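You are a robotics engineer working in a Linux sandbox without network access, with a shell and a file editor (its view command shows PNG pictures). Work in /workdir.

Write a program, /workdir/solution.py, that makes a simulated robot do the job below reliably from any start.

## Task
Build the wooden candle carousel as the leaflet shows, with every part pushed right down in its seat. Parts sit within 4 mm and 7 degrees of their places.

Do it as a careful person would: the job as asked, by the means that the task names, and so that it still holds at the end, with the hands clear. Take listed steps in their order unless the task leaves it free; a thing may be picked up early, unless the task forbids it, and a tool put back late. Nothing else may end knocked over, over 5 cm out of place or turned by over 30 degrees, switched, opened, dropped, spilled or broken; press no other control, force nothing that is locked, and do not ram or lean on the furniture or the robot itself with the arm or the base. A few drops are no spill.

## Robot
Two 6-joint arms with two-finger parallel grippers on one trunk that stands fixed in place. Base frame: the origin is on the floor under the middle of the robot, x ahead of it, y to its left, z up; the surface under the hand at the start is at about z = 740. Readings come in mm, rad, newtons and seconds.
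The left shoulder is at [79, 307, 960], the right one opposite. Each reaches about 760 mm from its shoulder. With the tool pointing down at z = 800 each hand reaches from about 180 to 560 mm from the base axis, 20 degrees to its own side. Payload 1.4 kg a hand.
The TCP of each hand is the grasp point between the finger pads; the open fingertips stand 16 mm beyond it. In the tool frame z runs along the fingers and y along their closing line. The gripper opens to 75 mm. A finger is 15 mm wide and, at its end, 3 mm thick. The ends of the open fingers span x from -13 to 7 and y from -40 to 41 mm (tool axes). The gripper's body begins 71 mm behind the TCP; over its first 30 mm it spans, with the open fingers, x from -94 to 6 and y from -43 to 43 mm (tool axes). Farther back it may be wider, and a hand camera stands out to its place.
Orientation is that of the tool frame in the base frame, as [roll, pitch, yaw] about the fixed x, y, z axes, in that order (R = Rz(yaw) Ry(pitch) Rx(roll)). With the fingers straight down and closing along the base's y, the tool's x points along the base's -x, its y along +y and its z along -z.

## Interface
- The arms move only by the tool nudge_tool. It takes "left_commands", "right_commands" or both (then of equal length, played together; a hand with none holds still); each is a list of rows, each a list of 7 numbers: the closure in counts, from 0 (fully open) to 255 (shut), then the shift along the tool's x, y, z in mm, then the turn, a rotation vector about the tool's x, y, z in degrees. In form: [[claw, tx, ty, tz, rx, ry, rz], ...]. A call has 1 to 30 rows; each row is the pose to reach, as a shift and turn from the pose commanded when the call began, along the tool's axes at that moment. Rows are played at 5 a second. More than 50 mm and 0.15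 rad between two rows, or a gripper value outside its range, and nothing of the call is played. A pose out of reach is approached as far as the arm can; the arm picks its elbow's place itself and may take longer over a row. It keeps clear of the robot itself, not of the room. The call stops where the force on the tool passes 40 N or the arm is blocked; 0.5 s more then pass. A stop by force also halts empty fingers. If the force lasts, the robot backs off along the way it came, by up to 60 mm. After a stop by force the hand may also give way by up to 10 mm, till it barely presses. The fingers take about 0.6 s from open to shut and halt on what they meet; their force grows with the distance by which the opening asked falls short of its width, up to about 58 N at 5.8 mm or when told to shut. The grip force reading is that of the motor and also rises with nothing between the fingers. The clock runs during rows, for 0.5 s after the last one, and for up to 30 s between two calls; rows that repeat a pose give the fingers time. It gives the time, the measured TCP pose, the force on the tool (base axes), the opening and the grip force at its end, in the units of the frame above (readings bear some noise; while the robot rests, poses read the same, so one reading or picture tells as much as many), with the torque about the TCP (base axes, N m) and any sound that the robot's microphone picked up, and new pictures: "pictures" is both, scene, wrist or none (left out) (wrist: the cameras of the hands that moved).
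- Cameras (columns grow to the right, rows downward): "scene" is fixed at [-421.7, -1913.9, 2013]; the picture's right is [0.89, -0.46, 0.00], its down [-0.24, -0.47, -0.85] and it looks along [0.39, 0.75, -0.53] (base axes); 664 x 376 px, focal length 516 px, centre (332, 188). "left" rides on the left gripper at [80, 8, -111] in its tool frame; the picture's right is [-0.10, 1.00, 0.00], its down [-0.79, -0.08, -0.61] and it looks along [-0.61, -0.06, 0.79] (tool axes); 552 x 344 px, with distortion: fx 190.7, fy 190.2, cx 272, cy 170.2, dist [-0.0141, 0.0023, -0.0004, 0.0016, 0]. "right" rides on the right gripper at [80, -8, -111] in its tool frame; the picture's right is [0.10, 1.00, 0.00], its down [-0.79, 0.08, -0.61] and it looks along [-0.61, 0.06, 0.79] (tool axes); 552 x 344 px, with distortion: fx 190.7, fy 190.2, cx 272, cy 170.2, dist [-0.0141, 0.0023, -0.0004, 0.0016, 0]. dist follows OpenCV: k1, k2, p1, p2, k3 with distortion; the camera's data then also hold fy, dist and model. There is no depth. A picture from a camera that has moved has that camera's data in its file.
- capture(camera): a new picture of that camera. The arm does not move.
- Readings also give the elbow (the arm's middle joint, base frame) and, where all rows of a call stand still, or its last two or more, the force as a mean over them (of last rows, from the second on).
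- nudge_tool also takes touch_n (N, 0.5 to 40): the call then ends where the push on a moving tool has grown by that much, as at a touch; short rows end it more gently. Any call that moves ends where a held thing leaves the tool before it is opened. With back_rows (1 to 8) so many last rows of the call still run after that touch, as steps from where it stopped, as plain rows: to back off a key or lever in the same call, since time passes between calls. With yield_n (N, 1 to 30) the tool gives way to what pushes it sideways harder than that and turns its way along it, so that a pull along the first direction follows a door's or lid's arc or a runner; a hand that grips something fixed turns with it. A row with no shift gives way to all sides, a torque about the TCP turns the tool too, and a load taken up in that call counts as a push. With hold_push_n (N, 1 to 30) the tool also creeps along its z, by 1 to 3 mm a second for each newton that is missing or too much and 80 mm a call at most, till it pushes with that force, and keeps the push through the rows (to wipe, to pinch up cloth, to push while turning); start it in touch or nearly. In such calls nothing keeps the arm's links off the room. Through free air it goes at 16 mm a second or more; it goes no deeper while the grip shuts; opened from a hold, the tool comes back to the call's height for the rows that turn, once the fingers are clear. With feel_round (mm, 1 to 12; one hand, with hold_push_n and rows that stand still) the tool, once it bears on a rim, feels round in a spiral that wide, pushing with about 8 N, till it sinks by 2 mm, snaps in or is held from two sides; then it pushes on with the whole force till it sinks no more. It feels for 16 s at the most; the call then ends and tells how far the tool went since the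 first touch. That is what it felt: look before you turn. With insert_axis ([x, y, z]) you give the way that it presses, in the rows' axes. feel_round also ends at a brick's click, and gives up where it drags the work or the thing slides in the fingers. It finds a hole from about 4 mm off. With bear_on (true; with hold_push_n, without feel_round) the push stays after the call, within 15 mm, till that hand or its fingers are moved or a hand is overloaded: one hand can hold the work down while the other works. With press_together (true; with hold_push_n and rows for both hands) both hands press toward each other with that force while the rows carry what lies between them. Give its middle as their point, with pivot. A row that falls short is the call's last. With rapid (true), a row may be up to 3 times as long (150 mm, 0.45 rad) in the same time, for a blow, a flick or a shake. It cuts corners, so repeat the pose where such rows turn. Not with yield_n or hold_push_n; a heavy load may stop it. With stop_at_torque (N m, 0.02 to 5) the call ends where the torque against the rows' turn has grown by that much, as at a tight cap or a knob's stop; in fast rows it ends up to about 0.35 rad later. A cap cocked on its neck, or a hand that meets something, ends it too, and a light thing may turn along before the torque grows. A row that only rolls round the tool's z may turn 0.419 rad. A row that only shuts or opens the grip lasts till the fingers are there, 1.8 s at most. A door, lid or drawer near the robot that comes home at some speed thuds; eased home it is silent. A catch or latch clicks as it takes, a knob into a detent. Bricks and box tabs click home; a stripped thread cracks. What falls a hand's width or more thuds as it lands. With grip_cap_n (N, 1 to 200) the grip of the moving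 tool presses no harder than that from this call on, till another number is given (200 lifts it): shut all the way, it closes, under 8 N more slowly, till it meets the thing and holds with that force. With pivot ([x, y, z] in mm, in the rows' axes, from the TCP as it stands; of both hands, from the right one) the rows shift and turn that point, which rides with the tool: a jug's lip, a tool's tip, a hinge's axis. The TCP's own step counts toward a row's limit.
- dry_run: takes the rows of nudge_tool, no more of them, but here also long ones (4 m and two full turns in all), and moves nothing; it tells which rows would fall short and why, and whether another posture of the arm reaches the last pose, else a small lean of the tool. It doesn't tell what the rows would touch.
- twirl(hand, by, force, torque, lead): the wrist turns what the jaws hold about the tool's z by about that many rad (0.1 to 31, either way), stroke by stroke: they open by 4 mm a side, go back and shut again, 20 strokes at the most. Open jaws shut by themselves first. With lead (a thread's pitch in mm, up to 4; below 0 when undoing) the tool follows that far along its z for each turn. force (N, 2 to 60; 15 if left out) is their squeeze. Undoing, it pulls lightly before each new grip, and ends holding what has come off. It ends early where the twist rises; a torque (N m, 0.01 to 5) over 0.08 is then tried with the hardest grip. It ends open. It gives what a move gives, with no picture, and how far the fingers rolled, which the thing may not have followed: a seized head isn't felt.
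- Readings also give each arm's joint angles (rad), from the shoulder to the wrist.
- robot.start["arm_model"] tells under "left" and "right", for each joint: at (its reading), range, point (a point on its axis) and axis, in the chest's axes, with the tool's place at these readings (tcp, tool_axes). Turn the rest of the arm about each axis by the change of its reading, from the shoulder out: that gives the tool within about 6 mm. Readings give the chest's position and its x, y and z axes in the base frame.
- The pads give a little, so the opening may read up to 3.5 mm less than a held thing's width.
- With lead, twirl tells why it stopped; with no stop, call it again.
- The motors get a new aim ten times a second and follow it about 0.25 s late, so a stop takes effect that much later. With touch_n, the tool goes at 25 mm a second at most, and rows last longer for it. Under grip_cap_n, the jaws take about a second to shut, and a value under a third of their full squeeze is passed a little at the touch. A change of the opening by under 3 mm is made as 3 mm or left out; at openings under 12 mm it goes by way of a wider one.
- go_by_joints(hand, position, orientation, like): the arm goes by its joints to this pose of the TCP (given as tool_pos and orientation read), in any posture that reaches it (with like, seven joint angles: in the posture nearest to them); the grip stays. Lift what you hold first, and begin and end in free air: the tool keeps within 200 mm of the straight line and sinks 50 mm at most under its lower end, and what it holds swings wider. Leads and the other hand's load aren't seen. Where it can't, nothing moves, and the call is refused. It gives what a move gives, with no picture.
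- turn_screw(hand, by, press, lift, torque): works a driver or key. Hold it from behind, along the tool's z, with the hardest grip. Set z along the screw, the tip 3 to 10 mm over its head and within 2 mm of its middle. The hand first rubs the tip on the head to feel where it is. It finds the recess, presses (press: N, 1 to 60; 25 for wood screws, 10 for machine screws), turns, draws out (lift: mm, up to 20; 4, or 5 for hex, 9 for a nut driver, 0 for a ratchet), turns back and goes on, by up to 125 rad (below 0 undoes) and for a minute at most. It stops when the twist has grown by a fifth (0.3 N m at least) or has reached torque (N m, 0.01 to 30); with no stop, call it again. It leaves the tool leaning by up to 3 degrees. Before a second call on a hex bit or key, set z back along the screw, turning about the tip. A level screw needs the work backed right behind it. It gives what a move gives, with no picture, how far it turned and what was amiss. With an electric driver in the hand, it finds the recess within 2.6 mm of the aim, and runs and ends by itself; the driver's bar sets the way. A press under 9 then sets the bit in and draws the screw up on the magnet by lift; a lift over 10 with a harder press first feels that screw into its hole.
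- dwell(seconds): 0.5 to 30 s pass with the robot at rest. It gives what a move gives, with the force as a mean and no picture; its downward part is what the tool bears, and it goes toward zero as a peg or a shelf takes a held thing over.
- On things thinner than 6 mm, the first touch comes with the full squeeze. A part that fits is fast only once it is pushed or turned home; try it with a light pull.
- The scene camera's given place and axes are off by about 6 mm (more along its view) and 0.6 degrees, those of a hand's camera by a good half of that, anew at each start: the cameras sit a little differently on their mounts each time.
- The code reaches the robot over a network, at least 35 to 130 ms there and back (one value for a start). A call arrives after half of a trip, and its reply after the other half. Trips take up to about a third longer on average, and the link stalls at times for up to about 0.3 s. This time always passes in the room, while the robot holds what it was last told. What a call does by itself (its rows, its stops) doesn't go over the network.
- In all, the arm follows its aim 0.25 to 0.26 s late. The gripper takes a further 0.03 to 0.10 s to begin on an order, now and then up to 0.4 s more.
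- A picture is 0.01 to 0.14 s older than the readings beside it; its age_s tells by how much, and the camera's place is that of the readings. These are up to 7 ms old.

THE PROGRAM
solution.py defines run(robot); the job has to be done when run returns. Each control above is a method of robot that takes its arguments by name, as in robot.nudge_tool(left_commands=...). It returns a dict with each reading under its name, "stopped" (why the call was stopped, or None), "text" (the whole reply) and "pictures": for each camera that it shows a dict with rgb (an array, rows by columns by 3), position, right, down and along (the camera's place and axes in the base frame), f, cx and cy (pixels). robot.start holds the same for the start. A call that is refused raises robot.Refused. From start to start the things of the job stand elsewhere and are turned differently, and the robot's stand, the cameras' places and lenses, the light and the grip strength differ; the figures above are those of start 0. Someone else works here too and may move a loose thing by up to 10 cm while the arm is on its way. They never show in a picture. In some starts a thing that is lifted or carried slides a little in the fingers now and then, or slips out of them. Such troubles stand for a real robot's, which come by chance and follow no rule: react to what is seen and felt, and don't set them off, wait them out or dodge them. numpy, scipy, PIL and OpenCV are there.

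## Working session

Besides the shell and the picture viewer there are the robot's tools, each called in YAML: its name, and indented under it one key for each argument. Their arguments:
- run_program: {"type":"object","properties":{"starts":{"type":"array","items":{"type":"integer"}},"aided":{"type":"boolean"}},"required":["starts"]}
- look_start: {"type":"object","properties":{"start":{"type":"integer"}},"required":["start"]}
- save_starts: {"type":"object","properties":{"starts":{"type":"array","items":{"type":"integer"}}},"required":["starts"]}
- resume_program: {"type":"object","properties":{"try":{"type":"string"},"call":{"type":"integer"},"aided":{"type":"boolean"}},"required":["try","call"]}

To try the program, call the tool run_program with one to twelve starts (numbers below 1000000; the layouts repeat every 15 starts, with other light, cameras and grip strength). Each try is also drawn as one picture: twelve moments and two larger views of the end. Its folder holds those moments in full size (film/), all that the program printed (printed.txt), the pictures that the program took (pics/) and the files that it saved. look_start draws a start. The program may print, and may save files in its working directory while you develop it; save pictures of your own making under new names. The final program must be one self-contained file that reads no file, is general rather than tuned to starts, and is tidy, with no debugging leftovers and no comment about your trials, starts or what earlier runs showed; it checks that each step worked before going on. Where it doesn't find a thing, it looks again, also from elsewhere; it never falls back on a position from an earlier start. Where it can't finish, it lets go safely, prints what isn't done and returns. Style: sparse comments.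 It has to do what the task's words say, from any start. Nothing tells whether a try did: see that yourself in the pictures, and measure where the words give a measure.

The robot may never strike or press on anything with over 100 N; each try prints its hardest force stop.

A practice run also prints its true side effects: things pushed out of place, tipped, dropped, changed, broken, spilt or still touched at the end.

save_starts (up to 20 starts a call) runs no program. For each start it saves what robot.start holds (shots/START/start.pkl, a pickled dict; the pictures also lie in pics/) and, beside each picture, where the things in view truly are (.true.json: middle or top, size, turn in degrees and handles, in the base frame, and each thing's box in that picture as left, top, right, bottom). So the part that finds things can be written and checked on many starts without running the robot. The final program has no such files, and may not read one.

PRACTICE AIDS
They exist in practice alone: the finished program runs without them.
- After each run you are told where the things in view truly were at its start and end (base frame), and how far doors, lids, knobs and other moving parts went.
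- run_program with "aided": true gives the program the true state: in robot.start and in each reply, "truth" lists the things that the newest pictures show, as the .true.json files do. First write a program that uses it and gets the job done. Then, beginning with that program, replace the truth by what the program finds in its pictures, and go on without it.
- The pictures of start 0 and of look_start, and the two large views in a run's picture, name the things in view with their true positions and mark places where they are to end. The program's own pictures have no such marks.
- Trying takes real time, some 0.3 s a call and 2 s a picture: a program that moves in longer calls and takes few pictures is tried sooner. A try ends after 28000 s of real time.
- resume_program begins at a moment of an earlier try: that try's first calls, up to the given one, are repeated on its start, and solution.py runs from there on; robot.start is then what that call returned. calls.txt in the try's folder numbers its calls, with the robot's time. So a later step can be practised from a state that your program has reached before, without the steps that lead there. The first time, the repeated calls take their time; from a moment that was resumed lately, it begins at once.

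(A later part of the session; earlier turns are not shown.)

```bash
cd /workdir; cat src/64_move.py src/66_look.py src/60_survey.py
```

```text
# ---------------------------------------------------------------- moving about

VANTAGES = (55, 45), (20, 65), (80, 15), (0, 45), (45, 0), (15, 15), (0, 0)


class Trouble(Exception):
    """Something isn't as planned, and the step has to be planned anew."""


class Mover:
    """Moves one arm at a time between the things."""

    def __init__(self, arms, world):
        self.arms, self.world = arms, world

    def held(self, arm):
        return next((t for t in self.world.things if t.holder is arm), None)

    def has_lost(self, arm):
        thing = self.held(arm)
        return thing is not None and arm.opening < max(0.5 * thing.width - 1, 1)

    def rooms(self, but=()):
        return [Room(self.world, arm, but) for arm in self.arms]

    def room(self, arm):
        return Room(self.world, arm, spacing=5, postures=[arm.other.q])

    def go(self, arm, q):
        room, held = self.room(arm), self.held(arm)
        if room.gaps(q[None], arm.opening, held)[0] < -2:
            raise Trouble("something is in the way")
        way = room.way(arm.q, q, arm.opening, held, 24) or room.way(arm.q, q, arm.opening, held, 10)
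        if way is None:
            raise Trouble("no free way")
        arm.move(arm.path(way, 32))

    def park(self, arm):
        if not is_parked(arm):
            self.go(arm, parked(arm))

    def travel(self, arm, T):
        q, slack = arm.solve(T, 2)
        if slack < 0.003:
            raise Trouble("out of reach")
        try:
            self.park(arm.other)
        except Trouble:
            self.park(arm)
            self.park(arm.other)
        self.go(arm, q)

    def vantage(self, arm, T, opening):
        """A free pose behind and above T."""
        poses = np.array([[shifted(T @ pose([0, 0, -back * t]), UP * up * t) for t in (1, 0.6, 0.3)] for back, up in VANTAGES])
        Q, slack = arm.solve(poses)
        room, held = Room(self.world, arm, spacing=5), self.held(arm)
        gaps = np.minimum(room.gaps(Q[:, 0], arm.opening, held), 8 + room.gaps(Q.reshape(-1, 6), opening, held).reshape(-1, 3).min(1))
        return poses[np.argmax(np.minimum(gaps, 15) - 99 * (slack[:, :1] < [0.01, 0.05]).sum(1)), 0]

    def viewpoint(self, arm, point, bearing, floor):
        """A free pose, no lower than floor, from which the hand's camera sees the point past the fingers."""
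        n = 8000
        heading = np.arctan2(*(point - arm.points[0])[1::-1]) + bearing + RANDOM.normal(0, 0.3, n)
        slope, distance = RANDOM.uniform(0.5, 1.4, n), RANDOM.uniform(170, 480, n)
        T = (aimed(heading + RANDOM.normal(0, 0.35, n), RANDOM.uniform(-0.4, 1.1, n))
             @ turn(EX, RANDOM.normal(0, 0.3, n)) @ turn(UP, RANDOM.normal(0, 0.4, n)))
        ray = np.c_[np.cos(heading) * np.cos(slope), np.sin(heading) * np.cos(slope), -np.sin(slope)]
        T[:, :3, 3] = point - ray * distance[:, None] - T[:, :3, :3] @ arm.mount()[:3, 3]
        x, y, z = apply(inv(T @ arm.mount()), point).T
        Q, slack = arm.solve(T)
        good = (abs(x) < 0.7 * z) & (abs(y + 0.38 * z) < 0.14 * z) & (slack > 0.12) & (T[:, 2, 3] > floor) & (T[:, 2, 3] < 1150)
        k = cheapest(np.where(good, distance / 100 + 2 * abs(slope - 1), np.inf), 40, 0.1)
        k = k[Room(self.world, arm, spacing=5).gaps(Q[k], arm.opening, self.held(arm)) > 20] if len(k) else k
        return T[k[0]] if len(k) else None

    def post_lookout(self, worker, poses, sights, screens):
        """Brings the other hand's camera to where it sees these points from the side, while the worker is in these poses."""
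        arm, point, n = worker.other, sights.mean(0), 12000
        heading = np.arctan2(*(point - arm.points[0])[1::-1]) + RANDOM.uniform(-1.3, 1.3, n)
        slope, distance = RANDOM.uniform(0.2, 1, n), RANDOM.uniform(170, 480, n)
        rays = aimed(heading, np.pi / 2 - slope)
        in_picture = turn(EY, RANDOM.normal(0, 0.3, n)) @ turn(EX, RANDOM.uniform(-0.62, -0.2, n))
        T = pose(point - rays[:, :3, 2] * distance[:, None]) @ rays @ turn(UP, RANDOM.normal(np.pi / 2, 0.7, n)) @ in_picture
        x, y, z = np.moveaxis(apply(inv(T), sights), -1, 0)
        across = unit((point - (poses[0] @ worker.mount())[:3, 3]) * [1, 1, 0])
        cost = distance / 70 + 2 * abs(slope - 0.6) + 5 * (np.c_[np.cos(heading), np.sin(heading)] @ across[:2]) ** 2
        cost += 4 * ((abs(x) > 1.1 * z) | (y < -0.8 * z) | (y > -0.1 * z)).mean(1)
        eyes, T = T[:, :3, 3], T @ inv(arm.mount())
        Q, slack = arm.ik(T)
        cost += penalty(slack, 0.1, 0.2) + np.where((T[:, 2, 3] < 1170) & (T[:, 0, 3] > 190), 0, np.inf)
        room, free = Room(self.world, arm, spacing=5, postures=[worker.q, *worker.solve(poses)[0]]), []
        for k in np.array_split(cheapest(cost, 4000, 0.8), 10):
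            if len(free) < 30 and len(k):
                k = k[room.links(Q[k]) > 15]
                Q[k], slack = arm.solve(T[k])
                cost[k] += penalty(room.gaps(Q[k], arm.opening), 15, 28) + penalty(slack, 0.05, 0.1)
                free += list(k[np.isfinite(cost[k])])
        screens = screens + hand_bodies(poses[0], worker.opening)
        free = sorted(sorted(free, key=cost.take)[:50], key=lambda k: cost[k] + 8 * hides(screens, eyes[k], sights, 2).mean())
        #D note("  lookout", np.isfinite(cost).sum(), len(free), *[f"c{cost[k]:.1f} hid {hides(screens, eyes[k], sights, 2).mean():.1f} d{distance[k]:.0f} el{slope[k] / DEG:.0f} az{wrap(heading[k] - np.arctan2(*across[1::-1])) / DEG:.0f}" for k in free[:1]])
        for k in free[:4]:
            with contextlib.suppress(Trouble):
                return self.go(arm, Q[k])

    def get_clear(self, arm):
        """Draws what the hand holds out of any seat, then moves the hand a little, the way that leaves it most room."""
        room, held = self.room(arm), self.held(arm)
        if held:
            Q, slack = arm.solve(shifted(arm.place, np.outer(np.arange(0, 180, 6), UP)), 2)
            free = (room.load(held.part, arm.hand(Q) @ held.local) > 0.5).argmax()
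            if free and slack[:free + 1].min() > 0:
                arm.move(list(Q[1:free + 1]))
        if room.gaps(arm.q[None], arm.opening, held)[0] < (5 if held else 12):
            back = -arm.place[:3, 2]
            ways = [arm.solve(shifted(arm.place, np.outer([4, 10, 20, 35], d))) for d in (UP, unit(UP + back), back)]
            merit = [room.gaps(Q, arm.opening, held).clip(max=12).sum() - 999 * (slack.min() < 0.01) for Q, slack in ways]
            if max(merit) > -500:
                arm.move(list(ways[np.argmax(merit)][0]))


# ---------------------------------------------------------------- keeping things in sight

IN_HAND = np.array([2.5, 0.5, 2.5, 0.05, 0.15, 0.05])
SWAY = {HUB: (3, 3, 1, 0.025, 0.025, 0.08), TURNTABLE: (0.8, 0.8, 0.7, 0.02, 0.02, 0.08), CROSSBAR: (3, 3, 0.5, 0.01, 0.01, 0.02),
        SPINDLE: (0, 0, 0, 0.012, 0.012, 0), PILLAR: (0, 0, 0, 0.015, 0.015, 0), VANE: (0.5, 0.5, 0.5, 0.02, 0.02, 0.04)}
CLEARLY_SEEN = {VANE: 0.48, CROSSBAR: 0.48, HUB: 0.45}


def sway(thing):
    """How far a thing may shift and turn unnoticed in its holder, and about which of its points."""
    part = thing.part
    if isinstance(thing.holder, Arm):
        return IN_HAND, inv(thing.local)[:3, 3]
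    if thing.holder is None:
        return (np.array([4, 4, 2.5, 0.15, 0.15, 0.07]) if part is VANE else leeway(part) * [1, 1, 1, 1, 1, part.turns or thing.lies]), part.middle
    return np.array(SWAY.get(part, (0.5, 0.5, 0.5, 0.02, 0.02, 0))), None


def is_between_pads(thing):
    pads = np.array([(x, 0, z) for x in (-10, -3, 4) for z in range(-16, 17, 4)])
    return thing.part.distance(apply(inv(thing.local), pads)).min() < 1


class Watcher(Mover):
    """Keeps the world in step with the pictures."""

    def rate(self, views, things):
        """The share of the things' edges that the views bear out, how many they show, and the fit."""
        _, seen, fit = self.world.fit(things, views)
        return agreement(seen.reshape(1, -1, 2))[0] * EASE.get(things[0].part, 1), seen[..., 0].sum(), fit

    def track(self, views, thing, spread, about, starts):
        """Searches about these places in its holder for one that suits the thing and its riders better."""
        world, arm = self.world, views[-1].chain
        group = [thing] + [t for t in world.things if t.holder is thing and thing.part not in WHEELS][:6]
        best = self.rate(views, group)[0] + 0.03, thing.local, world.P.copy()
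        world.loosen(thing, spread, about)
        for start in starts:
            thing.local = start
            J = np.kron(np.eye(2), arm.place[:3, :3]) @ world.relative(thing, arm)[1]
            doubt = J @ world.P @ J.T + np.diag(PICTURE_AGE[:6] ** 2)
            T = search([t.body for t in group], views, world.bodies(group), doubt, solids=None if thing.holder else [])
            leap, far = offset(T, thing.place), ramp(norm(apply(T, thing.part.middle) - thing.middle), 6, 25)
            thing.local = start @ inv(thing.place) @ T
            score = self.rate(views, group)[0]
            if score > 0.2 + 0.25 * far and (not isinstance(thing.holder, Arm) or is_between_pads(thing)):
                merit = score - min(0.002 * leap @ np.linalg.solve(doubt, leap), 0.1)
                best = max(best, (merit, thing.local, world.P), key=lambda b: b[0])
        _, thing.local, world.P = best

    def follow_turn(self, views, wheel):
        """Finds how far the turntable or the hub has turned, by its holes and its riders. Tells whether it has."""
        group = [t for t in self.world.things if t.rides_on(wheel)]
        others, best = self.world.bodies(group), (0, 0)
        for middle in 0.26 * np.array([0, 1, -1, 2, -2, 3, -3, 4, -4]):
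            T, angles = wheel.place @ turn(UP, middle), middle + np.linspace(-0.12, 0.12, 13)
            placed = [(t.part, T @ inv(wheel.place) @ t.place) for t in group]
            outlines = [Outline(view, *body, others + placed[:k] + placed[k + 1:], 1.5 if group[k] is wheel else 4, group[k] is wheel)
                        for view in views for k, body in enumerate(placed)]
            count = sum(len(o.P) for o in outlines)
            merit = likeness([o for o in outlines if len(o.P)], T, wheel.place @ turn(UP, angles), 0.7) * count / (count + 10)
            merit -= 0.1 * abs(angles) + 0.06 * ramp(abs(angles), 0.02, 0.1)
            best = max(best, (merit.max() * (not middle or merit.max() > 0.3), angles[merit.argmax()]))
            if best[0] > 0.55:
                break
        #D if abs(best[1]) > 0.05: note("    turned", wheel.part.name, best[1] / DEG, best[0])
        if abs(best[1]) > 0.03:
            wheel.local = wheel.local @ turn(UP, best[1])
            self.world.loosen(wheel, [0.3, 0.3, 0.3, 0.005, 0.005, 0.05])
            return True

    def see(self, views, things):
        """Takes in the views. Gives, for each thing in sight, the share of its edges that they bear out."""
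        scores = {}
        for thing in sorted(things, key=lambda t: (len(t.holders), -t.part.radius)):
            spread, about = sway(thing)
            restless = thing.seat is not None and thing.part in (*WHEELS, SPINDLE, CROSSBAR, PILLAR)
            self.world.loosen(thing, spread * (0.3 if restless and thing.part is not PILLAR else 0.1), about)
            score, shown, fit = self.rate(views, [thing])
            if shown < 25 or any(scores.get(h, 1) < h.least for h in thing.holders):
                continue
            held = isinstance(thing.holder, Arm)
            for wider, limit in ((1, 1 if held else 0.5 + 0.15 * restless), (3, 0.4 * (held or restless) + 0.3 * (thing.holder is None))):
                if score < limit:
                    self.track(views, thing, spread * wider, about, [thing.local])
                    score, shown, fit = self.rate(views, [thing])
            if score > 0.25:
                self.world.update(*fit)
                if thing.holder is None:
                    self.world.ground(thing)
                if restless and thing.part in WHEELS and self.follow_turn(views, thing):
                    score, shown, fit = self.rate(views, [thing])
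                    self.world.update(*fit)
            if score > 0.25 or shown > 40:
                scores[thing] = score
        #D self.seen(views, scores)
        return scores

    def check(self, arm, point, focus=None):
        """Looks at all things about the point, and finds again what isn't there."""
        if self.has_lost(arm):
            raise Trouble("the thing has left the hand")
        things = [t for t in self.world.things if norm((t.middle - point)[:2]) < t.part.radius + 90 or t is focus or t.holder is arm]
        views, posture = [arm.view()], [a.q for a in self.arms]
        scores = self.see(views, things)
        strict = CLEARLY_SEEN.get(focus and focus.part, 0.3) * bool(focus and focus.holder is None) / LEAST_SEEN
        lost = [t for t in scores if scores[t] < t.least * max(strict * (t is focus), 1)]
        gone = False
        for thing in lost:
            if not isinstance(thing.holder, Arm) and thing in self.world.things:
                thing.least *= 0.6
                gone |= self.look_for(thing, list(views), [t for t in lost if t.holder is None])
        if gone or any(norm(a.q - q) > 0.01 for a, q in zip(self.arms, posture)):
            raise Trouble("a thing had to be looked for")
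        return scores

    def view_of(self, point, k, floor):
        """A picture of the point from one of several sides."""
        arms = sorted(self.arms, key=lambda arm: norm(arm.points[0] - point))
        for arm in arms[::-1] if k % 3 == 0 else arms:
            T = self.viewpoint(arm, point, 0.6 * (-1) ** k, floor)
            if T is not None:
                with contextlib.suppress(Trouble):
                    self.travel(arm, T)
                    return arm.view()
        return self.arms[k % 2].view()

    def study(self, thing):
        """Looks at a loose thing from two sides."""
        thing.studied = True
        views = [self.view_of(thing.middle, k, TABLE + 110) for k in (1, 2)]
        self.track(views, thing, 1.5 * sway(thing)[0], sway(thing)[1], [thing.local] * 2)
        if self.see(views, [thing]).get(thing, 1) < 0.4:
            self.look_for(thing, views)

    def look_for(self, thing, views, unsure=(), reach=130, fallen=False):
        """Finds a thing that isn't where it was thought to be, or else forgets it. Tells whether it had moved."""
        world, part, centre = self.world, thing.part, thing.middle
        group = [t for t in world.things if t.rides_on(thing)]
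        floor = max(apply(t.place, t.part.corners)[:, 2].max() for t in group) + 50
        shown = []
        #D note("look for", part.name, centre)
        for k, enough in enumerate((0.58, 0.52, 0.45, 0.38)):
            if k:
                views.append(self.view_of(centre, k, max(floor, TABLE + 110)))
                scores = {} if fallen else self.see(views[-1:], thing.holders + [thing])
                for holder in thing.holders:
                    if scores.get(holder, 1) < holder.least:
                        return self.look_for(holder, views, unsure)
                shown += [scores[t] for t in scores if t is thing]
                if scores.get(thing, 0) > enough - 0.15 * bool(thing.holder):
                    return False
            if views and (thing.holder is None or k > 1):
                known = world.bodies(group + list(unsure))
                relief = Relief(views, centre[:2] - reach - part.radius, centre[:2] + reach + part.radius)
                for body in known:
                    relief.erase(*body)
                for T, score in find(relief, part, 1, known, centre, reach):
                    #D note("  found", k, round(score, 2), apply(T, part.middle))
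                    if score > enough:
                        if len(group) > 1 and T[:3, 0] @ thing.place[:3, 0] < 0:
                            T = T @ turn(UP, np.pi)
                        self.lay(thing, T)
                        self.see(views[-1:], group)
                        return True
        if thing.seat is not None and max(shown, default=1) > 0.17:
            return False
        #D note("  forgotten")
        world.things = [t for t in world.things if t not in group]
        return True

    def lay(self, thing, T):
        """Takes in that the thing lies here."""
        world, k = self.world, seat_at(thing.part, T, self.world.bodies())
        thing.seat, thing.holder, thing.local, thing.least = None, None, T, LEAST_SEEN
        world.put(thing, T, sway(thing)[0] * [1, 1, 0.6, 0.5, 0.5, 1])
        if k is not None:
            holder, step = world.things[k], STEP_OF[thing.part]
            world.put(thing, inv(holder.place) @ T, SEATED * [1, 1, 1, 1, 1, bool(thing.part.turns)], holder)
            if holder.part is step.holder:
                thing.seat = int(np.argmin([norm((seat - thing.local)[:3, 3]) for seat in step.seats]))
        if len(world.clutter):
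            near = cKDTree(apply(T, coarse(thing.part, 4))[:, :2]).query(world.clutter[:, :2], distance_upper_bound=15)[0] < 15
            world.clutter = world.clutter[~near | (world.clutter[:, 2] > TABLE + 45)]

    def take_stock(self, views):
        """Adds the parts of the kit that aren't yet known, and all else on the table as clutter."""
        world = self.world
        for part, T, _ in find_kit(views, world.bodies(), {p: count - len(world.all(p)) for p, count in KIT.items()}):
            self.lay(world.add(part, T), T)
        world.clutter = find_clutter(views, world.bodies())
        across = [t.middle[1] for t in world.things] + list(world.span)
        world.span = max(min(across), -620), min(max(across), 620)

    def search_table(self):
        """Looks over the whole table once more, from other places."""
        views = []
        for arm in self.arms:
            poses = moved(survey_poses(arm), RANDOM.normal(size=(len(SURVEY), 6)) * [20, 20, 5, 0.05, 0.05, 0.15])
            Q, slack = arm.solve(poses)
            for T in poses[(slack > 0.05) & (Room(self.world, arm, spacing=5).gaps(Q, arm.opening, self.held(arm)) > 15)]:
                with contextlib.suppress(Trouble):
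                    self.travel(arm, T)
                    views.append(arm.view())
        for thing in self.world.things[::-1]:
            if thing.holder is None and examine(*thing.body, views, self.world.bodies([thing]), leeway(thing.part))[1] < 0.25:
                self.world.things = [t for t in self.world.things if not t.rides_on(thing)]
        self.take_stock(views)

# ---------------------------------------------------------------- survey

# From the shoulder, outward positive: azimuth, radius, height, tilt, lean, roll.
SURVEY = [(48, 480, 1015, 32, 0, 95), (22, 530, 1010, 41, 12, 105), (-6, 520, 1030, 39, -12, 100), (-34, 540, 1015, 42, 5, 90),
          (-55, 380, 1020, 18, 0, 20), (-30, 290, 1015, 4, -14, -45), (-8, 400, 1070, 28, 10, 0), (12, 240, 1010, -2, 0, 25),
          (45, 320, 1030, 12, 16, -20), (30, 500, 1020, 36, -8, -90), (0, 540, 1010, 41, 10, -105), (-28, 500, 1040, 38, -10, -100),
          (-48, 520, 1015, 38, 0, -80)]


def survey_poses(arm):
    poses = []
    for azimuth, radius, height, tilt, lean, roll in SURVEY:
        azimuth, lean, roll = np.array([azimuth, lean, roll]) * arm.sign * DEG
        spot = [*arm.points[0, :2] + radius * np.array([np.cos(azimuth), np.sin(azimuth)]), height]
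        poses.append(pose(spot) @ aimed(azimuth, tilt * DEG) @ turn(EX, lean) @ turn(UP, roll))
    return np.array(poses)


def survey(arms):
    """Pictures of the table from well above all things, one arm at a time."""
    views = [arm.view() for arm in arms]
    for arm in arms:
        arm.move(arm.path([arm.q, parked(arm)], 40))
    for arm in arms:
        for q in arm.solve(survey_poses(arm))[0]:
            arm.move(arm.path([arm.q, q], 40))
            views.append(arm.view())
        arm.move(arm.path([arm.q, parked(arm)], 40))
    return views
```

```bash
cd /workdir; cat src/75_seat.py src/12_motion.py
```

```text
# ---------------------------------------------------------------- seating

TRIES = 1.2 * np.array([(0, 0), (0, 0), (-1, 0), (1, 0), (0, 1), (0, -1), (-2, 0), (2, 0)])


def towards(A, B, count):
    return list(moved(A, np.linspace(0, 1, count + 1)[1:, None] * offset(B, A)))


class Unfit(Trouble):
    """The thing can't be seated as it lies in the hand."""


class Fitting:
    """Brings the thing in one hand into a seat, while the other hand's camera watches from the side."""

    def __init__(self, job, thing, step, seat):
        self.job, self.world, self.thing, self.arm, self.step, self.seat = job, job.world, thing, thing.holder, step, seat
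        self.holder, = job.mounted(step.holder)
        self.tip = TIPS.get(thing.part, ORIGIN)

    def goal(self, above=0.0):
        return shifted(self.holder.place @ self.seat, UP * above)

    def tool(self, place):
        return place @ inv(self.thing.local)

    def post_lookout(self, place):
        poses = self.tool(np.array([place, self.goal(), self.goal(self.step.lift)]))
        sights = apply(self.goal(4), (self.step.mouths[:, None] + 7 * ring(1, 1)).reshape(-1, 3))
        screens = [t.body for t in self.world.things if t.seat is not None]
        self.job.post_lookout(self.arm, np.r_[poses, poses[1:2] @ BACK], sights, screens)
        self.watch()

    def look(self):
        views = [arm.view() for arm in (self.arm.other, self.arm) if arm is self.arm or not is_parked(arm)]
        guides = [t for part in self.step.guides for t in self.job.mounted(part) if t is not self.thing]
        return self.job.see(views, [self.thing, *guides])

    def watch(self):
        if self.job.has_lost(self.arm):
            raise Trouble("the thing has left the hand")
        scores = self.look()
        if scores.get(self.thing, 1) < 0.15 or scores.get(self.holder, 1) < self.holder.least:
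            raise Trouble("the thing or its holder isn't where it should be")

    def ease_and_watch(self):
        self.arm.relax()
        self.world.loosen(self.thing, 0.4 * IN_HAND, sway(self.thing)[1])
        for pillar in self.job.mounted(PILLAR) * (self.thing.part is CROSSBAR):
            self.world.loosen(pillar, 0.3 * sway(pillar)[0])
        self.watch()

    def press(self, places, forces):
        """Leads the thing through these places, pushing with these forces."""
        places, forces = np.array([*places, places[-1]]), np.array([*forces, forces[-1]])
        Q, slack = self.arm.solve(self.tool(places), 2)
        if slack.min() < 0:
            raise Trouble("out of reach")
        self.arm.follow(Q, (apply(places, self.tip), forces))

    def tried_off(self, k):
        side = unit(self.arm.place[:3, 1] * [1, 1, 0])
        return TRIES[k] @ [np.cross(side, UP), side]

    def line_up(self, point, mouth):
        """Holds a point of the thing just over a mouth, which is a pose that each look corrects."""
        arm, thing = self.arm, self.thing
        for look in range(4):
            T, before = shifted(mouth(), UP * 5) @ pose(-point), apply(thing.place, point)
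            if not look or norm(offset(T, thing.place) * [0.005, 0.005, 0.003, 1, 1, 1]) > 0.045:
                arm.move(arm.line(self.tool(T), 8))
            arm.home_in(apply(thing.local, point), mouth()[:3, 3], 4, 0.4)
            #D self.where("   homed", mouth() @ pose(-point), point)
            if look == 3 or look and norm((apply(thing.place, point) - before) * [1, 1, 0.3]) < 2:
                return
            self.watch()
            #D self.where("   seen", mouth() @ pose(-point), point)

    def has_entered(self, point, mouth):
        """Looks whether a point of the thing has sunk into a mouth. If not, lifts it again."""
        self.ease_and_watch()
        #D self.where("   entered?", mouth() @ pose(-point), point)
        sunk_by = mouth()[:3, 3] - apply(self.thing.place, point)
        if sunk_by[2] > 3 and norm(sunk_by[:2]) < 8:
            return True
        self.arm.move(self.arm.line(shifted(self.arm.place, UP * max(6 + sunk_by[2], 3)), 4))
        return False

    def slip_in(self):
        """Leans a peg so that its edge dips into the hole, slides it to the wall and stands it up."""
        arm, thing, (angle, lead, push) = self.arm, self.thing, PEGS[self.thing.part]

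        def leaning(way, shift, by):
            return moved(self.goal(self.step.depth), np.r_[shift, np.cross(UP, way) * by])

        side = unit(self.tool(self.goal())[:3, 1] * [1, 1, 0])
        T = self.tool(np.array([leaning(s * side, UP * z - s * side * lead, angle) for s in (1, -1) for z in (5, -2)]))
        Q, slack = arm.solve(T)
        room = Room(self.world, arm)
        merit = np.min([room.fingers(T, arm.opening) + 4, room.body(T), room.links(Q), 100 * slack], 0).reshape(2, 2).min(1)
        way = side * (1, -1)[merit.argmax()]
        angle *= 0.6 if merit.max() < 3 else 1
        self.post_lookout(leaning(way, UP * 5, angle))
        for k in range(len(TRIES)):
            self.line_up(ORIGIN, lambda: leaning(way, self.tried_off(k) - way * lead, angle))
            level = self.goal(self.step.depth)[2, 3]
            if arm.feel_down(thing.local[:3, 3], level - np.array([1, 3, 5])):
                off = self.tried_off(k) + UP * np.clip(thing.place[2, 3] - level, -3, 1)
                touching, dipped, upright, inside = (leaning(way, off + shift, by) for shift, by in (
                    (-way * lead, angle), (0.5 * way - 0.5 * UP, angle), (-2.5 * UP, 0), (-6.5 * UP, 0)))
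                #D self.where("   touch", leaning(way, -way * lead, angle))
                self.press(towards(touching, dipped, 4), [0.18 * j * way - UP * push for j in range(1, 5)])
                #D self.where("   slid", leaning(way, ORIGIN, angle))
                self.press(towards(dipped, upright, 6) + towards(upright, inside, 2),
                           [0.12 * max(5 - j, 0) * way - UP * push for j in range(8)])
            if self.has_entered(ORIGIN, lambda: self.goal(self.step.depth)):
                return
        raise Trouble("the hole wasn't found")

    def peck(self, point, mouth):
        """Lowers a point of the thing into a mouth; where it doesn't sink, tries round about."""
        arm, thing = self.arm, self.thing
        for k in range(len(TRIES)):
            self.line_up(point, lambda: shifted(mouth(), self.tried_off(k)))
            level = mouth()[2, 3]
            for depth in (3, 7):
                arm.lower(apply(thing.local, point), level - depth, 3)
                #D self.where("   sunk", mouth() @ pose(-point), point)
            if -4.5 < apply(thing.place, point)[2] - level < -1.8:
                self.press([shifted(thing.place, -UP * 2.5)], [-UP * 2.5])
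                #D self.where("   pushed", mouth() @ pose(-point), point)
            if self.has_entered(point, mouth):
                return
        raise Trouble("the hole wasn't found")

    def span_pillars(self):
        """Brings the crossbar, which is on the spindle, over the peg near the hand and then over the far one."""
        end = np.sign(inv(self.thing.local)[0, 3])
        pillars = sorted(self.job.mounted(PILLAR), key=lambda t: norm(t.middle - apply(self.thing.place, 78 * end * EX)))

        def on_peg(k):
            tip = apply(pillars[k].place, UP * 151)
            along = unit((tip - pillars[1 - k].place[:3, 3]) * [1, 1, 0]) * end * (-1) ** k
            return pose(tip, np.array([along, np.cross(UP, along), UP]).T) @ turn(EY, end * 11 / 156)

        self.peck(78 * end * EX, lambda: on_peg(0))
        self.peck(-78 * end * EX, lambda: on_peg(1))

    def enter(self):
        part = self.thing.part
        if part in PEGS:
            self.slip_in()
        else:
            self.post_lookout(self.goal(self.step.depth + 5))
            if part is VANE:
                self.peck(self.tip, self.goal)
            else:
                spindle, = self.job.mounted(SPINDLE)
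                self.peck(ORIGIN, lambda: pose(apply(spindle.place, UP * 189), self.goal()[:3, :3]))
        if part is CROSSBAR:
            self.span_pillars()
        if part in PEGS or part is VANE:
            self.world.loosen(self.holder, [0, 0, 0, 0, 0, 0.1 * (self.holder.part in WHEELS)])
            self.world.pin(self.thing, self.holder, self.seat, [0.7, 0.7, 999, 99, 99, 99])

    def push_home(self):
        """Brings a thing that has entered its seat right down."""
        arm, thing, step = self.arm, self.thing, self.step
        if thing.place[2, 3] > self.goal(30)[2, 3]:
            arm.move(arm.line(self.tool(self.goal(6)), 8))
        for k in range(3):
            down = self.goal(-1.5)
            count = int(abs(thing.place[2, 3] - down[2, 3]) / 4) + 1
            rock = [moved(down, np.r_[0, 0, 0, 0.025 * k * d]) for d in (EX, EY, -EX, -EY)] * bool(k)
            self.press(towards(thing.place, down, count) + rock + [down] * 2,
                       [-UP * (1.5 + k)] * count + [-UP * step.push * (1 + 0.4 * k)] * (2 + len(rock)))
            #D self.where("   pressed", self.goal())
            self.ease_and_watch()
            #D self.where("   eased", self.goal())
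            proud = thing.place[2, 3] - self.goal()[2, 3]
            if proud < 1.7 + 0.4 * k:
                return
        if proud > step.depth - 3:
            raise Trouble("it didn't go in")

    def release(self):
        """Lets go and sees whether the thing sits right."""
        job, world, thing = self.job, self.world, self.thing
        world.hand_over(thing, self.holder)
        world.loosen(thing, [0.7, 0.7, 1, 0.02, 0.02, 0.03 * bool(thing.part.turns)])
        thing.seat = min(job.free_seats(self.step), key=lambda k: norm((self.step.seats[k] - self.seat)[:3, 3]))
        thing.releases += 1
        job.let_go(self.arm, opening_for(thing.width))
        if self.look().get(thing, 1) < 0.3 and job.look_for(thing, []) and thing.seat is None:
            raise Trouble("it has left its seat")
        #D self.where("  released", self.goal())
        if not sits_in(thing, self.goal(), 2 + 0.5 * thing.releases):
            thing.seat = None
            raise Trouble("it doesn't sit right")
        play = 0.4 + 0.6 * np.array(SWAY.get(thing.part, [0] * 6)[:3])
        world.pin(thing, self.holder, self.seat, np.r_[play, 0.02, 0.02, 0.05 if thing.part is VANE else 99])


def sits_in(thing, seat, slack):
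    """Whether the thing stands in this seat, and is proud of it by no more than slack."""
    L = inv(seat) @ thing.place
    twisted = L[0, 0] < 0.97 if thing.part is VANE else abs(L[0, 0]) < 0.99 and thing.part is CROSSBAR
    return norm(L[:2, 3]) < (9 if seat[2, 3] > TABLE + 100 else 6) and -4 < L[2, 3] < slack and L[2, 2] > 0.985 and not twisted


class Fitter(Handler):
    """Knows the seats, and which of them are taken."""

    def mounted(self, part):
        return [t for t in self.world.all(part) if t.seat is not None or part is BASE]

    def free_seats(self, step):
        return [k for k in range(len(step.seats)) if all(t.seat != k for t in self.mounted(step.part))]

    def open_seats(self, step):
        """All ways in which a part could sit in a free seat, in its holder's frame, and their costs. Far seats come first."""
        holder, = self.mounted(step.holder)
        free = np.array([step.seats[k] for k in self.free_seats(step)])
        near = -(holder.place @ free)[:, 0, 3] * (step.holder is BASE)
        return (free[:, None] @ step.turns).reshape(-1, 4, 4), np.repeat((near - near.min()) / 12, len(step.turns))

    def entered_seat(self, thing, step):
        """The free seat that the thing has entered, if any."""
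        holder, = self.mounted(step.holder)
        for k in self.free_seats(step):
            if sits_in(thing, holder.place @ step.seats[k], {CROSSBAR: 16.6}.get(step.part, step.depth) - 3):
                turns = step.seats[k] @ step.turns
                return turns[np.argmax((holder.place @ turns)[:, :3, 0] @ thing.place[:3, 0])]

    def seat(self, thing, step):
        """Brings the thing in a hand to the seat that suits its grip best, pushes it home and lets go."""
        arm, (holder,) = thing.holder, self.mounted(step.holder)
        seat = self.entered_seat(thing, step)
        if seat is None:
            self.get_clear(arm)
            seats, cost = self.open_seats(step)
            cost = cost + self.goal_costs(arm, thing, holder.place @ seats, step)
            if not np.isfinite(cost).any():
                raise Unfit
            fitting = Fitting(self, thing, step, seats[cost.argmin()])
            #D note("seat", thing.part.name, fitting.goal()[:3, 3], round(cost.min(), 1))
            self.approach(arm, fitting.tool(fitting.goal(step.lift)), fitting.goal()[:3, 3])
            if self.goal_costs(arm, thing, fitting.goal()[None], step, 0.02)[0] == np.inf:
                raise Trouble("the seat doesn't suit the grip any more")
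            self.travel(arm, fitting.tool(fitting.goal(step.lift)))
            fitting.enter()
        else:
            fitting = Fitting(self, thing, step, seat)
            #D note("seat", thing.part.name, fitting.goal()[:3, 3], "engaged")
            fitting.post_lookout(thing.place)
        fitting.push_home()
        fitting.release()

# The joints are springs with friction: N mm per rad, and how far they trail their aim, bare and for each N m.
STIFFNESS = np.array([80, 80, 80, 10, 10, 10]) * 1e3
DRAG = np.array([4.2, 4.6, 4, 9, 6.5, 6.2]) * 1e-3
DRAG_BY_LOAD = np.array([0, 1.35, 0.8, 1.5, 0, 0]) * 1e-3
STEP_SPREAD = np.array([1.5, 3.5, 3.5, 3.3, 2.3, 3]) * 1e-3
OPEN = 75.0


class Stopped(Exception):
    pass


class Arm(Chain):
    """Moves one arm by its joints."""

    def __init__(self, robot, side):
        super().__init__(robot.start, side)
        self.robot, self.other, self.claw = robot, None, 0
        self.q = self.aim = self.motor_angles(robot.start)
        self.play, self.bias, self.load = np.zeros(6), np.zeros(6), np.zeros(6)
        self.read(robot.start)

    @property
    def place(self):
        return self.hand(self.q, self.play, load=self.load)

    def drag(self, q):
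        return DRAG + DRAG_BY_LOAD * abs(self.weight_torque(q))

    def read(self, reply):
        q = self.motor_angles(reply)
        if abs(q - self.q).max() > 8e-4:
            lag, band = q - self.aim - self.bias, 1.5 * self.drag(q)
            self.q, self.play = q, np.tanh(lag / 0.002)
            self.load = (lag - np.clip(lag, -band, band)) * STIFFNESS / 1000
        self.opening, self.reply = reply[self.side + "_grip_width"], reply

    def send(self, aims, claws=None, **options):
        claws = np.broadcast_to(self.claw if claws is None else claws, len(aims))
        steps = [self.path(pair, 44) for pair in itertools.pairwise([self.aim, *aims])]
        aims, claws = np.concatenate(steps), np.repeat(claws, [len(s) for s in steps])
        for k in range(0, len(aims), 30):
            T = inv(self.fk(self.aim)) @ self.fk(aims[k:k + 30])
            rows = np.c_[claws[k:k + 30], T[:, :3, 3], rotvec(T[:, :3, :3]) / DEG]
            try:
                reply = self.robot.nudge_tool(**{self.side + "_commands": rows.tolist()}, **options)
            except self.robot.Refused as refusal:
                raise Stopped(str(refusal)) from refusal
            self.aim, self.claw = aims[k:k + 30][-1], claws[k:k + 30][-1]
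            self.read(reply)
            self.other.read(reply)
            if reply["stopped"]:
                self.aim = self.q
                raise Stopped(reply["stopped"])

    def lead(self, Q):
        """Aims that make the joints follow Q in spite of their friction."""
        at, sense, aims = self.q, np.zeros(6), []
        for q, drag in zip(Q, self.drag(np.array(Q))):
            go = abs(q - at) > 1.5e-3
            at, sense = np.where(go, q, at), np.where(go, np.sign(q - at), sense)
            aims.append(q + sense * drag - self.bias)
        return np.array(aims), sense

    def follow(self, Q, push=None, claws=None, **options):
        """Goes along motor angles, a row each. push is the force (N) on a point that each row adds."""
        aims, sense = self.lead(Q)
        if push is not None:
            extra = np.array([self.jacobian(q, p)[:3].T @ f / STIFFNESS for q, p, f in zip(Q, *push)])
            aims = aims + extra * next((s for s in (1, 0.8, 0.6, 0.4, 0.2) if self.allows(aims + s * extra)), 0)
        self.send(aims, claws, **options)
        return sense

    def allows(self, Q):
        T = self.fk(Q)
        return self.ik(T)[1].min() > 0.003 - 0.1 * (Q[:, 2].min() < 0.6) and CHEST.distance(apply(T, BODY_TIPS)).min() > 2

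    def path(self, corners, step):
        """Rows through these motor angles."""
        rows = []
        for a, b in itertools.pairwise(corners):
            T = self.fk(np.linspace(a, b, 21))
            d = offset(T[1:], T[:-1])
            count = int(20 * max(norm(d[:, :3]).max() / step, norm(d[:, 3:]).max() / min(0.13, step / 300))) + 1
            rows += list(np.linspace(a, b, count + 1)[1:])
        return rows

    def line(self, T, step):
        """Motor angles along the straight way to T."""
        start = self.place
        d = offset(T, start)
        count = int(max(norm(d[:3]) / step, norm(d[3:]) / min(0.1, step / 100))) + 1
        Q, slack = self.solve(moved(start, np.linspace(0, 1, count + 1)[1:, None] * d), 2)
        if slack.min() < -0.01:
            raise Stopped("out of reach")
        return list(Q)

    def move(self, Q):
        """Goes through free air, and learns from where it ends how the joints lie off their aims."""
        start = self.q
        sense = self.follow([*Q, Q[-1]])
        miss = self.q - Q[-1]
        if abs(miss).max() > 0.1:
            raise Stopped("the arm fell short")
        if abs(miss).max() > 0.024:
            #D note("  resync", self.side, miss / DEG, self.q / DEG)
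            self.sync()
            self.follow([Q[-1]] * 3)
        else:
            sure = (abs(Q[-1] - start) > 0.02) & (sense == np.sign(Q[-1] - start))
            self.bias = np.clip(self.bias + sure * (0.25 * np.clip(miss, -0.01, 0.01) - 0.1 * self.bias), -0.009, 0.009)

    def step(self, change):
        """Moves some joints a little, while friction holds the others."""
        self.send([self.q + change + np.sign(change) * self.drag(self.q) - self.bias] * 2)

    def home_in(self, point, target, height, tolerance):
        """Brings a point of the tool to where the shoulder alone would lower it, by about height, onto target."""
        for _ in range(9):
            p = apply(self.place, point)
            J = self.jacobian(self.q, p)[:3]
            level = (J - np.outer(J[:, 1], J[2] / J[2, 1]))[:2].T
            levers = norm(level) + 1e-6
            pairs = [list(pair) for pair in itertools.combinations((0, 2, 3, 4), 2)]
            joints = [1] + min(pairs, key=lambda k: (STEP_SPREAD[k] * levers[k] + 40 / levers[k]).sum()
                               / (abs(np.linalg.det(unit(level[k]))) + 1e-6))
            change = np.zeros(6)
            change[joints] = np.linalg.solve(J[:, joints], target - p)
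            miss, sink = change * levers, -change[1] * J[2, 1]
            change[abs(miss) < tolerance] = 0
            if height and sink < 0.35 * height:
                change[:] = 0
            if abs(sink - height) > 1.2 + 0.3 * height:
                change[1] = (height - sink) / J[2, 1]
            if not change.any():
                break
            self.step(change)
        #D note("    home_in", _, miss, sink)

    def lower(self, point, height, rows):
        """Brings a point of the tool to this height by the shoulder alone, so that friction holds the other joints."""
        p = apply(self.place, point)
        change = (height - p[2]) / self.jacobian(self.q, p)[2, 1]
        turns = np.r_[np.arange(rows) + 1, rows] / rows * change + np.sign(change) * self.drag(self.q)[1]
        self.send(self.q - self.bias + np.outer(turns, np.eye(6)[1]))

    def feel_down(self, point, heights):
        """Lowers a point of the tool to these heights until the other joints give way. Tells whether they have."""
        start = self.q
        for height in heights:
            self.lower(point, height, 2)
            if norm(self.jacobian(self.q, apply(self.place, point))[:3] @ ((self.q - start) * [1, 0, 1, 1, 1, 1])) > 0.3:
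                return True
        return False

    def relax(self):
        self.send([self.q - self.bias] * 2)

    def sync(self):
        """Makes the robot's aim the pose that the arm is in."""
        q, T = self.q, self.fk(self.q)
        with contextlib.suppress(self.robot.Refused):
            self.read(self.robot.go_by_joints(hand=self.side, position=T[:3, 3].tolist(),
                                              orientation=Rotation.from_matrix(T[:3, :3]).as_euler("xyz").tolist()))
            self.aim, self.bias, self.load = q, np.zeros(6), np.zeros(6)

    def grip(self, opening, force=None, rows=1):
        claw = 255 * (1 - np.clip(opening, 0, OPEN) / OPEN)
        self.send([self.aim] * rows, claw, **({} if force is None else {"grip_cap_n": force}))

    def view(self):
        picture = self.robot.capture(camera=self.side)["pictures"][self.side]
        return View(picture, self, self.q, self.play, self.opening)
```

```bash
cd /workdir; cat dev/lg.sh; W=150 sh dev/lg.sh 036:3 960 1470 'grep -v home_in' | head -150
```

```text
# lg.sh run:start t0 t1 [grep -v pattern]
awk -v a=$2 -v b=$3 '$1>=a && $1<=b' /workdir/runs/$(echo $1 | sed 's/:/_start/')/log.txt | grep -v "${4:-home_in}" | sed 's/  */ /g; s/\[ /[/g; s/ \]/]/g' | cut -c1-${W:-150}
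 966.7 see#110 v196 boar 0.53 vane 0.58 vane 0.77
 966.7 ## ck 14 cpu 154 real 1858 rss 205 357
 966.7 direct right c2.7 w24 at [26. 0. 19.] tilt 22->23 from [562. -394. 739.] to [465. -97. 880.]
 966.7 grasp crossbar right c2.7 w24 at [26. 0. 19.] tilt 22->23 from [562. -394. 739.] to [465. -97. 880.]
 974.5 see#111 v197 boar 0.69 cros 0.80 vane 0.78
 975.9 see#112 v198 boar 0.67 cros 0.77 vane 0.72
 977.5 home_in 0 [0. -0. -0.6 0. -0.4 0.] -0.48
 980.8 home_in 2 [0. -0. 0.5 0. 0.5 0.] -0.98
 980.8 at grasp [0.4 -0.4 -0.4 -0. 0.3 0.]
 983.1 width 22.9 of 24.0
 984.7 see#113 v199 cros* 0.71
 984.7 in hand [0.9 0.2 -0.4 0.3 0.1 0.2] 22.9
 984.7 seat crossbar [465.1 -97.2 880.4] 0.3
 992.4 resync right [-0. -0.9 1.5 -0. 0.2 0.1] [18.6 36.8 50.8 83.3 65.7 -71.9]
 994.4 see#114 v200 base 0.73 cros* 0.75 pill 0.54 turn 0.80 cand 0.59 tree 0.78 tree 0.80
 995.8 lookout 4303 50 c3.8 hid 0.0 d225 el20 az-89
1001.9 see#115 v201,202 base 0.71 cros* 0.72 spin 0.51 pill 0.50 pill 0.52
1007.9 home_in 4 [0. 0. -0.1 0. -0.2 0.] 3.26
1007.9 homed [-0.1 -0.1 3.] [0.2 0.6 -0.] Fz 0.1 w 22.9
1007.9 see#116 v203,204 base 0.69 cros* 0.71 spin 0.54 pill 0.50 pill 0.51
1007.9 seen [0.5 0.6 3.5] [0.3 0.6 0.] Fz 0.1 w 22.9
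1016.5 home_in 8 [0. 0. 0.3 0. -0. 0.] 4.46
1016.5 homed [0.2 -0.5 4.8] [-0.2 0.1 0.1] Fz -0.6 w 22.9
1017.8 sunk [0.8 -2.9 3.] [0. 0.2 0.] Fz 4.0 w 22.9
1019.2 sunk [2.6 -5.9 2.6] [0.3 0.1 0.1] Fz 5.3 w 22.9
1020.2 see#117 v205,206 base 0.68 cros* 0.70 spin 0.53 pill 0.47 pill 0.51
1020.2 entered? [0.5 -5.8 4.3] [0.3 -0.2 0.1] Fz 1.1 w 22.9
1031.7 home_in 8 [0. 0. 1.3 0. -0.1 0.] 2.06
1031.7 homed [0.7 -0.9 3.6] [0.1 0.1 -0.1] Fz 1.3 w 22.9
1031.7 see#118 v207,208 base 0.66 cros* 0.71 spin 0.55 pill 0.48 pill 0.54
1031.7 seen [1.1 -0.5 3.5] [0.1 0.2 -0.3] Fz 1.3 w 22.9
1041.3 home_in 8 [0. 0. 0.7 0. 0.8 0.] 2.3
1041.3 homed [1.1 -0.5 3.5] [0.1 0.2 -0.3] Fz 1.1 w 22.9
1042.7 sunk [1.7 -2. 3.1] [0.1 -0. -0.3] Fz 4.1 w 22.9
1044.0 sunk [1.5 -4. 2.8] [0.2 -0. -0.4] Fz 5.3 w 22.9
1045.0 see#119 v209,210 base 0.66 cros* 0.71 spin 0.55 pill 0.50 pill 0.54
1045.0 entered? [0.8 -2.4 3.4] [0.4 -0. -0.2] Fz 0.5 w 22.9
1048.7 home_in 1 [0. 0. 0.2 0. 0.2 0.] 2.39
1048.7 homed [0.3 -0.3 2.7] [-0. 0.2 0.2] Fz -1.4 w 22.9
1048.7 see#120 v211,212 base 0.66 cros* 0.71 spin 0.55 pill 0.50 pill 0.53
1048.7 seen [1.3 0.5 3.2] [-0. 0.3 0.1] Fz -1.4 w 22.9
1058.2 home_in 8 [0. 0. 0.7 0. 1.3 0.] 2.36
1058.2 homed [0.7 -0.3 3.6] [-0.1 0. 0.] Fz 1.2 w 22.9
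1059.6 sunk [-0.3 -1.3 2.8] [0. -0.1 0.] Fz 3.9 w 22.9
1061.0 sunk [1. -2.1 3.1] [0.2 -0.3 0.1] Fz 5.2 w 22.9
1061.9 see#121 v213,214 base 0.69 cros* 0.72 spin 0.56 pill 0.50 pill 0.53
1061.9 entered? [-0.2 -1.8 3.6] [0.2 -0. 0.1] Fz 0.3 w 22.9
1073.5 home_in 8 [0. 0. -0.7 0. -0.4 0.] 5.85
1073.5 homed [-0.5 0.2 4.8] [-0.1 -0.1 -0.1] Fz -1.1 w 22.9
1073.5 see#122 v215,216 base 0.65 cros* 0.70 spin 0.54 pill 0.49 pill 0.53
1073.5 seen [-0.9 0.1 4.9] [-0.2 -0.1 -0.2] Fz -1.1 w 22.9
1082.9 home_in 8 [0. 0. -0.5 0. 0.5 0.] 5.72
1082.9 homed [-0.3 -0.3 5.8] [0.1 -0.1 -0.3] Fz -0.7 w 22.9
1084.3 sunk [1. -2.2 3.5] [0.1 -0.2 -0.2] Fz 4.1 w 22.9
1085.7 sunk [1.8 -4.5 3.] [0.2 -0.5 -0.3] Fz 5.2 w 22.9
1086.6 see#123 v217,218 base 0.68 cros* 0.72 spin 0.52 pill 0.50 pill 0.56
1086.6 entered? [0.7 -3.3 3.8] [0.4 -0.5 -0.3] Fz 0.4 w 22.9
1098.2 home_in 8 [0. 0. 0.3 0. -0.8 0.] 6.07
1098.2 homed [0.4 -0.3 6.1] [0.3 -0.1 -0.1] Fz -0.1 w 22.9
1098.2 see#124 v219,220 base 0.68 cros* 0.73 spin 0.54 pill 0.50 pill 0.55
1098.2 seen [1.5 0.6 6.2] [0.3 -0.3 -0.3] Fz -0.1 w 22.9
1107.8 home_in 8 [0. 0. 1. 0. 1.2 0.] 2.0
1107.8 homed [1.5 -0.6 3.6] [-0.4 0.1 -0.2] Fz 1.3 w 22.9
1109.2 sunk [0.9 -0.7 3.2] [-0.4 0.1 -0.3] Fz 4.2 w 22.9
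1110.6 sunk [1.9 -2.4 3.1] [-0.1 -0.1 -0.4] Fz 5.3 w 22.9
1111.5 see#125 v221,222 base 0.70 cros* 0.71 spin 0.54 pill 0.53 pill 0.56
1111.5 entered? [-0.1 -1. 3.9] [-0.1 0.3 -0.3] Fz 0.5 w 22.9
1123.0 home_in 8 [0. 0. -0.1 0. 0.8 0.] 3.68
1123.0 homed [1.3 0.3 3.7] [0.3 0.4 -0.1] Fz 0.1 w 22.9
1123.0 see#126 v223,224 base 0.71 cros* 0.72 spin 0.53 pill 0.51 pill 0.54
1123.0 seen [0.9 0.4 3.8] [0.3 0.3 0.1] Fz 0.1 w 22.9
1125.8 home_in 2 [0. 0. 0.1 0. -0.1 0.] 4.5
1125.8 homed [-0. -0.3 4.5] [0.4 0.3 0.1] Fz -0.5 w 22.9
1127.1 sunk [2.1 -1.7 3.5] [0.5 0.4 0.1] Fz 4.0 w 22.9
1128.5 sunk [2. -3.9 3.1] [0.6 0. 0.1] Fz 5.1 w 22.9
1129.4 see#127 v225,226 base 0.69 cros* 0.72 spin 0.54 pill 0.51 pill 0.55
1129.4 entered? [2.7 -3.2 4.] [0.8 -0.4 0.2] Fz 0.3 w 22.9
1136.3 home_in 4 [0. 0. -0.4 0. -0.1 0.] 4.45
1136.3 homed [-0.2 0.1 3.9] [0. 0.1 -0.] Fz -0.9 w 22.9
1136.3 see#128 v227,228 base 0.68 cros* 0.71 spin 0.51 pill 0.53 pill 0.55
1136.3 seen [1.5 0.4 3.8] [-0. 0.3 0.] Fz -0.9 w 22.9
1138.2 home_in 1 [0. 0. -0.3 0. 0.3 0.] 3.83
1138.2 homed [0.3 0.2 3.5] [-0.3 0.3 -0.] Fz 0.1 w 22.9
1139.6 sunk [-1.4 0.7 3.] [-0.2 0.4 0.1] Fz 4.0 w 22.9
1140.9 sunk [0.2 -0.2 2.9] [0.1 0.3 0.1] Fz 5.1 w 22.9
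1141.9 see#129 v229,230 base 0.69 cros* 0.70 spin 0.54 pill 0.52 pill 0.54
1141.9 entered? [-1.1 0.3 3.9] [0.5 0.4 -0.1] Fz 0.4 w 22.9
1146.7 home_in 2 [0. 0. -0.1 0. 0.2 0.] 3.62
1146.7 homed [0.2 -0.1 3.6] [0.2 -0.3 0.3] Fz 0.2 w 22.9
1146.7 see#130 v231,232 base 0.68 cros* 0.70 spin 0.52 pill 0.53 pill 0.54
1146.7 seen [0.8 -0.5 3.9] [0.2 -0.4 0.1] Fz 0.2 w 22.9
1156.3 home_in 8 [0. 0. -0.1 0. 0.5 0.] 3.9
1156.3 homed [0.5 0.1 3.9] [0.2 -0.5 0.1] Fz 0.1 w 22.9
1157.7 sunk [2.8 -1.8 3.6] [0.4 -0.7 -0.1] Fz 4.1 w 22.9
1159.0 sunk [3.3 -3.6 3.8] [0.5 -1.1 -0.] Fz 5.3 w 22.9
1160.0 see#131 v233,234 base 0.67 cros* 0.74 spin 0.51 pill 0.52 pill 0.54
1160.0 entered? [1.8 -2.1 4.3] [0.5 -1.1 0.1] Fz 0.4 w 22.9
1161.8 TROUBLE Trouble("the hole wasn't found")
1161.8 ## ck 15 cpu 169 real 2303 rss 235 357
1163.4 see#132 v235 cros* 0.80
1163.4 seat crossbar [466.3 -97.4 879.7] 0.4
1170.8 resync right [0.2 0.9 -1.6 0.6 0.2 0.3] [18.6 39. 47.1 84.3 65.8 -71.2]
1172.7 see#133 v236 base 0.74 cros* 0.74 pill 0.55 turn 0.79 cand 0.55 cand 0.54 tree 0.79 tree 0.80
1174.3 lookout 4308 50 c4.1 hid 0.0 d231 el18 az-88
1180.2 see#134 v237,238 base 0.69 cros* 0.69 spin 0.51 pill 0.53 pill 0.55
1183.4 home_in 1 [0. 0. -0.2 0. -0.3 0.] 4.94
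1183.4 homed [-0.3 -0.2 4.6] [0.1 0.3 -0.1] Fz -0.7 w 22.9
1183.4 see#135 v239,240 base 0.72 cros* 0.68 spin 0.53 pill 0.52 pill 0.57
1183.4 seen [-0.5 -0.1 4.5] [0.1 0.4 -0.1] Fz -0.7 w 22.9
1193.0 home_in 8 [0. 0. 0.6 0. 0.3 0.] 2.87
1193.0 homed [0.5 -0.7 3.8] [0.3 0.6 -0.1] Fz 1.0 w 22.9
1194.4 sunk [0.3 -2. 2.9] [0.3 0.9 -0.2] Fz 4.4 w 22.9
1195.8 sunk [1.1 -3.7 2.8] [0.4 0.8 -0.2] Fz 5.3 w 22.9
1196.8 see#136 v241,242 base 0.67 cros* 0.70 spin 0.44 pill 0.54 pill 0.56
1196.8 entered? [0.6 -3.3 3.7] [0.7 0.7 -0.1] Fz 0.3 w 22.9
1203.4 home_in 4 [0. 0. 0.2 0. -0.3 0.] 5.52
1203.4 homed [-0.1 -0.6 5.6] [0.9 0.1 -0.1] Fz -0.1 w 22.9
1203.4 see#137 v243,244 base 0.68 cros* 0.69 spin 0.51 pill 0.51 pill 0.55
1203.4 seen [2.1 0.2 5.8] [0.9 0.1 0.] Fz -0.1 w 22.9
1206.2 home_in 2 [0. 0. 0.4 0. -0.1 0.] 4.69
1206.2 homed [0.1 -0.6 5.1] [0.3 -0.1 0.] Fz -0.0 w 22.9
1206.2 see#138 v245,246 base 0.69 cros* 0.70 spin 0.52 pill 0.53 pill 0.57
1206.2 seen [0.1 0.5 5.3] [0.2 -0.1 -0.1] Fz -0.0 w 22.9
1215.7 home_in 8 [0. 0. 1.1 0. 0.2 0.] 2.75
1215.7 homed [0.9 -0.8 4.4] [0.1 -0.1 -0.1] Fz 1.2 w 22.9
1217.1 sunk [-0.5 0.4 -5.3] [-0.4 1.2 -0.1] Fz 1.9 w 22.9
1218.5 sunk [-0.1 1.7 -10.2] [-0.6 1.8 -0.1] Fz 1.4 w 22.9
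1219.4 see#139 v247,248 base 0.67 cros* 0.71 spin 0.56 pill 0.55 pill 0.54
1219.4 entered? [-0. 1.9 -10.3] [-0.6 2. -0.2] Fz 0.1 w 22.9
1230.4 home_in 8 [0. 0. 0. 5.9 -1.6 0.] 5.67
1230.4 homed [0.5 -7.1 6.5] [0.8 -3.6 0.2] Fz -0.4 w 22.9
1230.4 see#140 v249,250 base 0.66 cros* 0.70 spin 0.52 pill 0.60 pill 0.54
1230.4 seen [-0.2 -7.3 6.8] [0.7 -3.3 0.2] Fz -0.4 w 22.9
1232.2 resync right [-0. -0.3 0.4 -1.7 0.2 -0.2] [17.6 33.7 73. 60.6 61.9 -72.]
1242.8 home_in 8 [0. 0. 0. 6.7 -3.7 0.] 2.49
1242.8 homed [-1.4 -8.1 2.9] [1.3 -2.7 0.2] Fz -0.7 w 22.9
1244.2 sunk [-1.3 -10.4 0.8] [1.2 -2.9 0.] Fz 3.2 w 22.9
1245.6 sunk [-0.8 -11. -0.3] [1. -3. 0.1] Fz 4.2 w 22.9
1246.5 see#141 v251,252 base 0.63 cros* 0.72 spin 0.50 pill 0.57 pill 0.50
1246.5 entered? [-0.1 -9.7 1.1] [0.5 -2.9 -0.4] Fz 0.3 w 22.9
1258.4 home_in 8 [0. 0. 7.3 0. -5. 0.] 1.16
1258.4 homed [-2.3 -9.6 9.5] [0.3 -1.9 -0.5] Fz -3.2 w 22.9
1258.4 see#142 v253,254 base 0.67 cros* 0.72 spin 0.53 pill 0.56 pill 0.53
1258.4 seen [-1.8 -10.7 9.5] [0.1 -1.9 0.] Fz -3.2 w 22.9
1269.1 home_in 8 [0. 0. 0. 8. -3.1 0.] 1.63
1269.1 homed [0.2 -7.5 1.6] [1. -3.7 0.6] Fz -1.0 w 22.9
1269.1 see#143 v255,256 base 0.66 cros* 0.70 spin 0.50 pill 0.58 pill 0.55
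1269.1 seen [-1.2 -8.4 1.8] [1. -3.6 0.6] Fz -1.0 w 22.9
1270.9 resync right [-0.1 0.1 0.5 -1.8 0.6 -0.1] [17.2 33.6 74. 59.8 61.7 -72.1]
1281.5 home_in 8 [0. 0. 0. 6. -2.8 0.] 2.22
```

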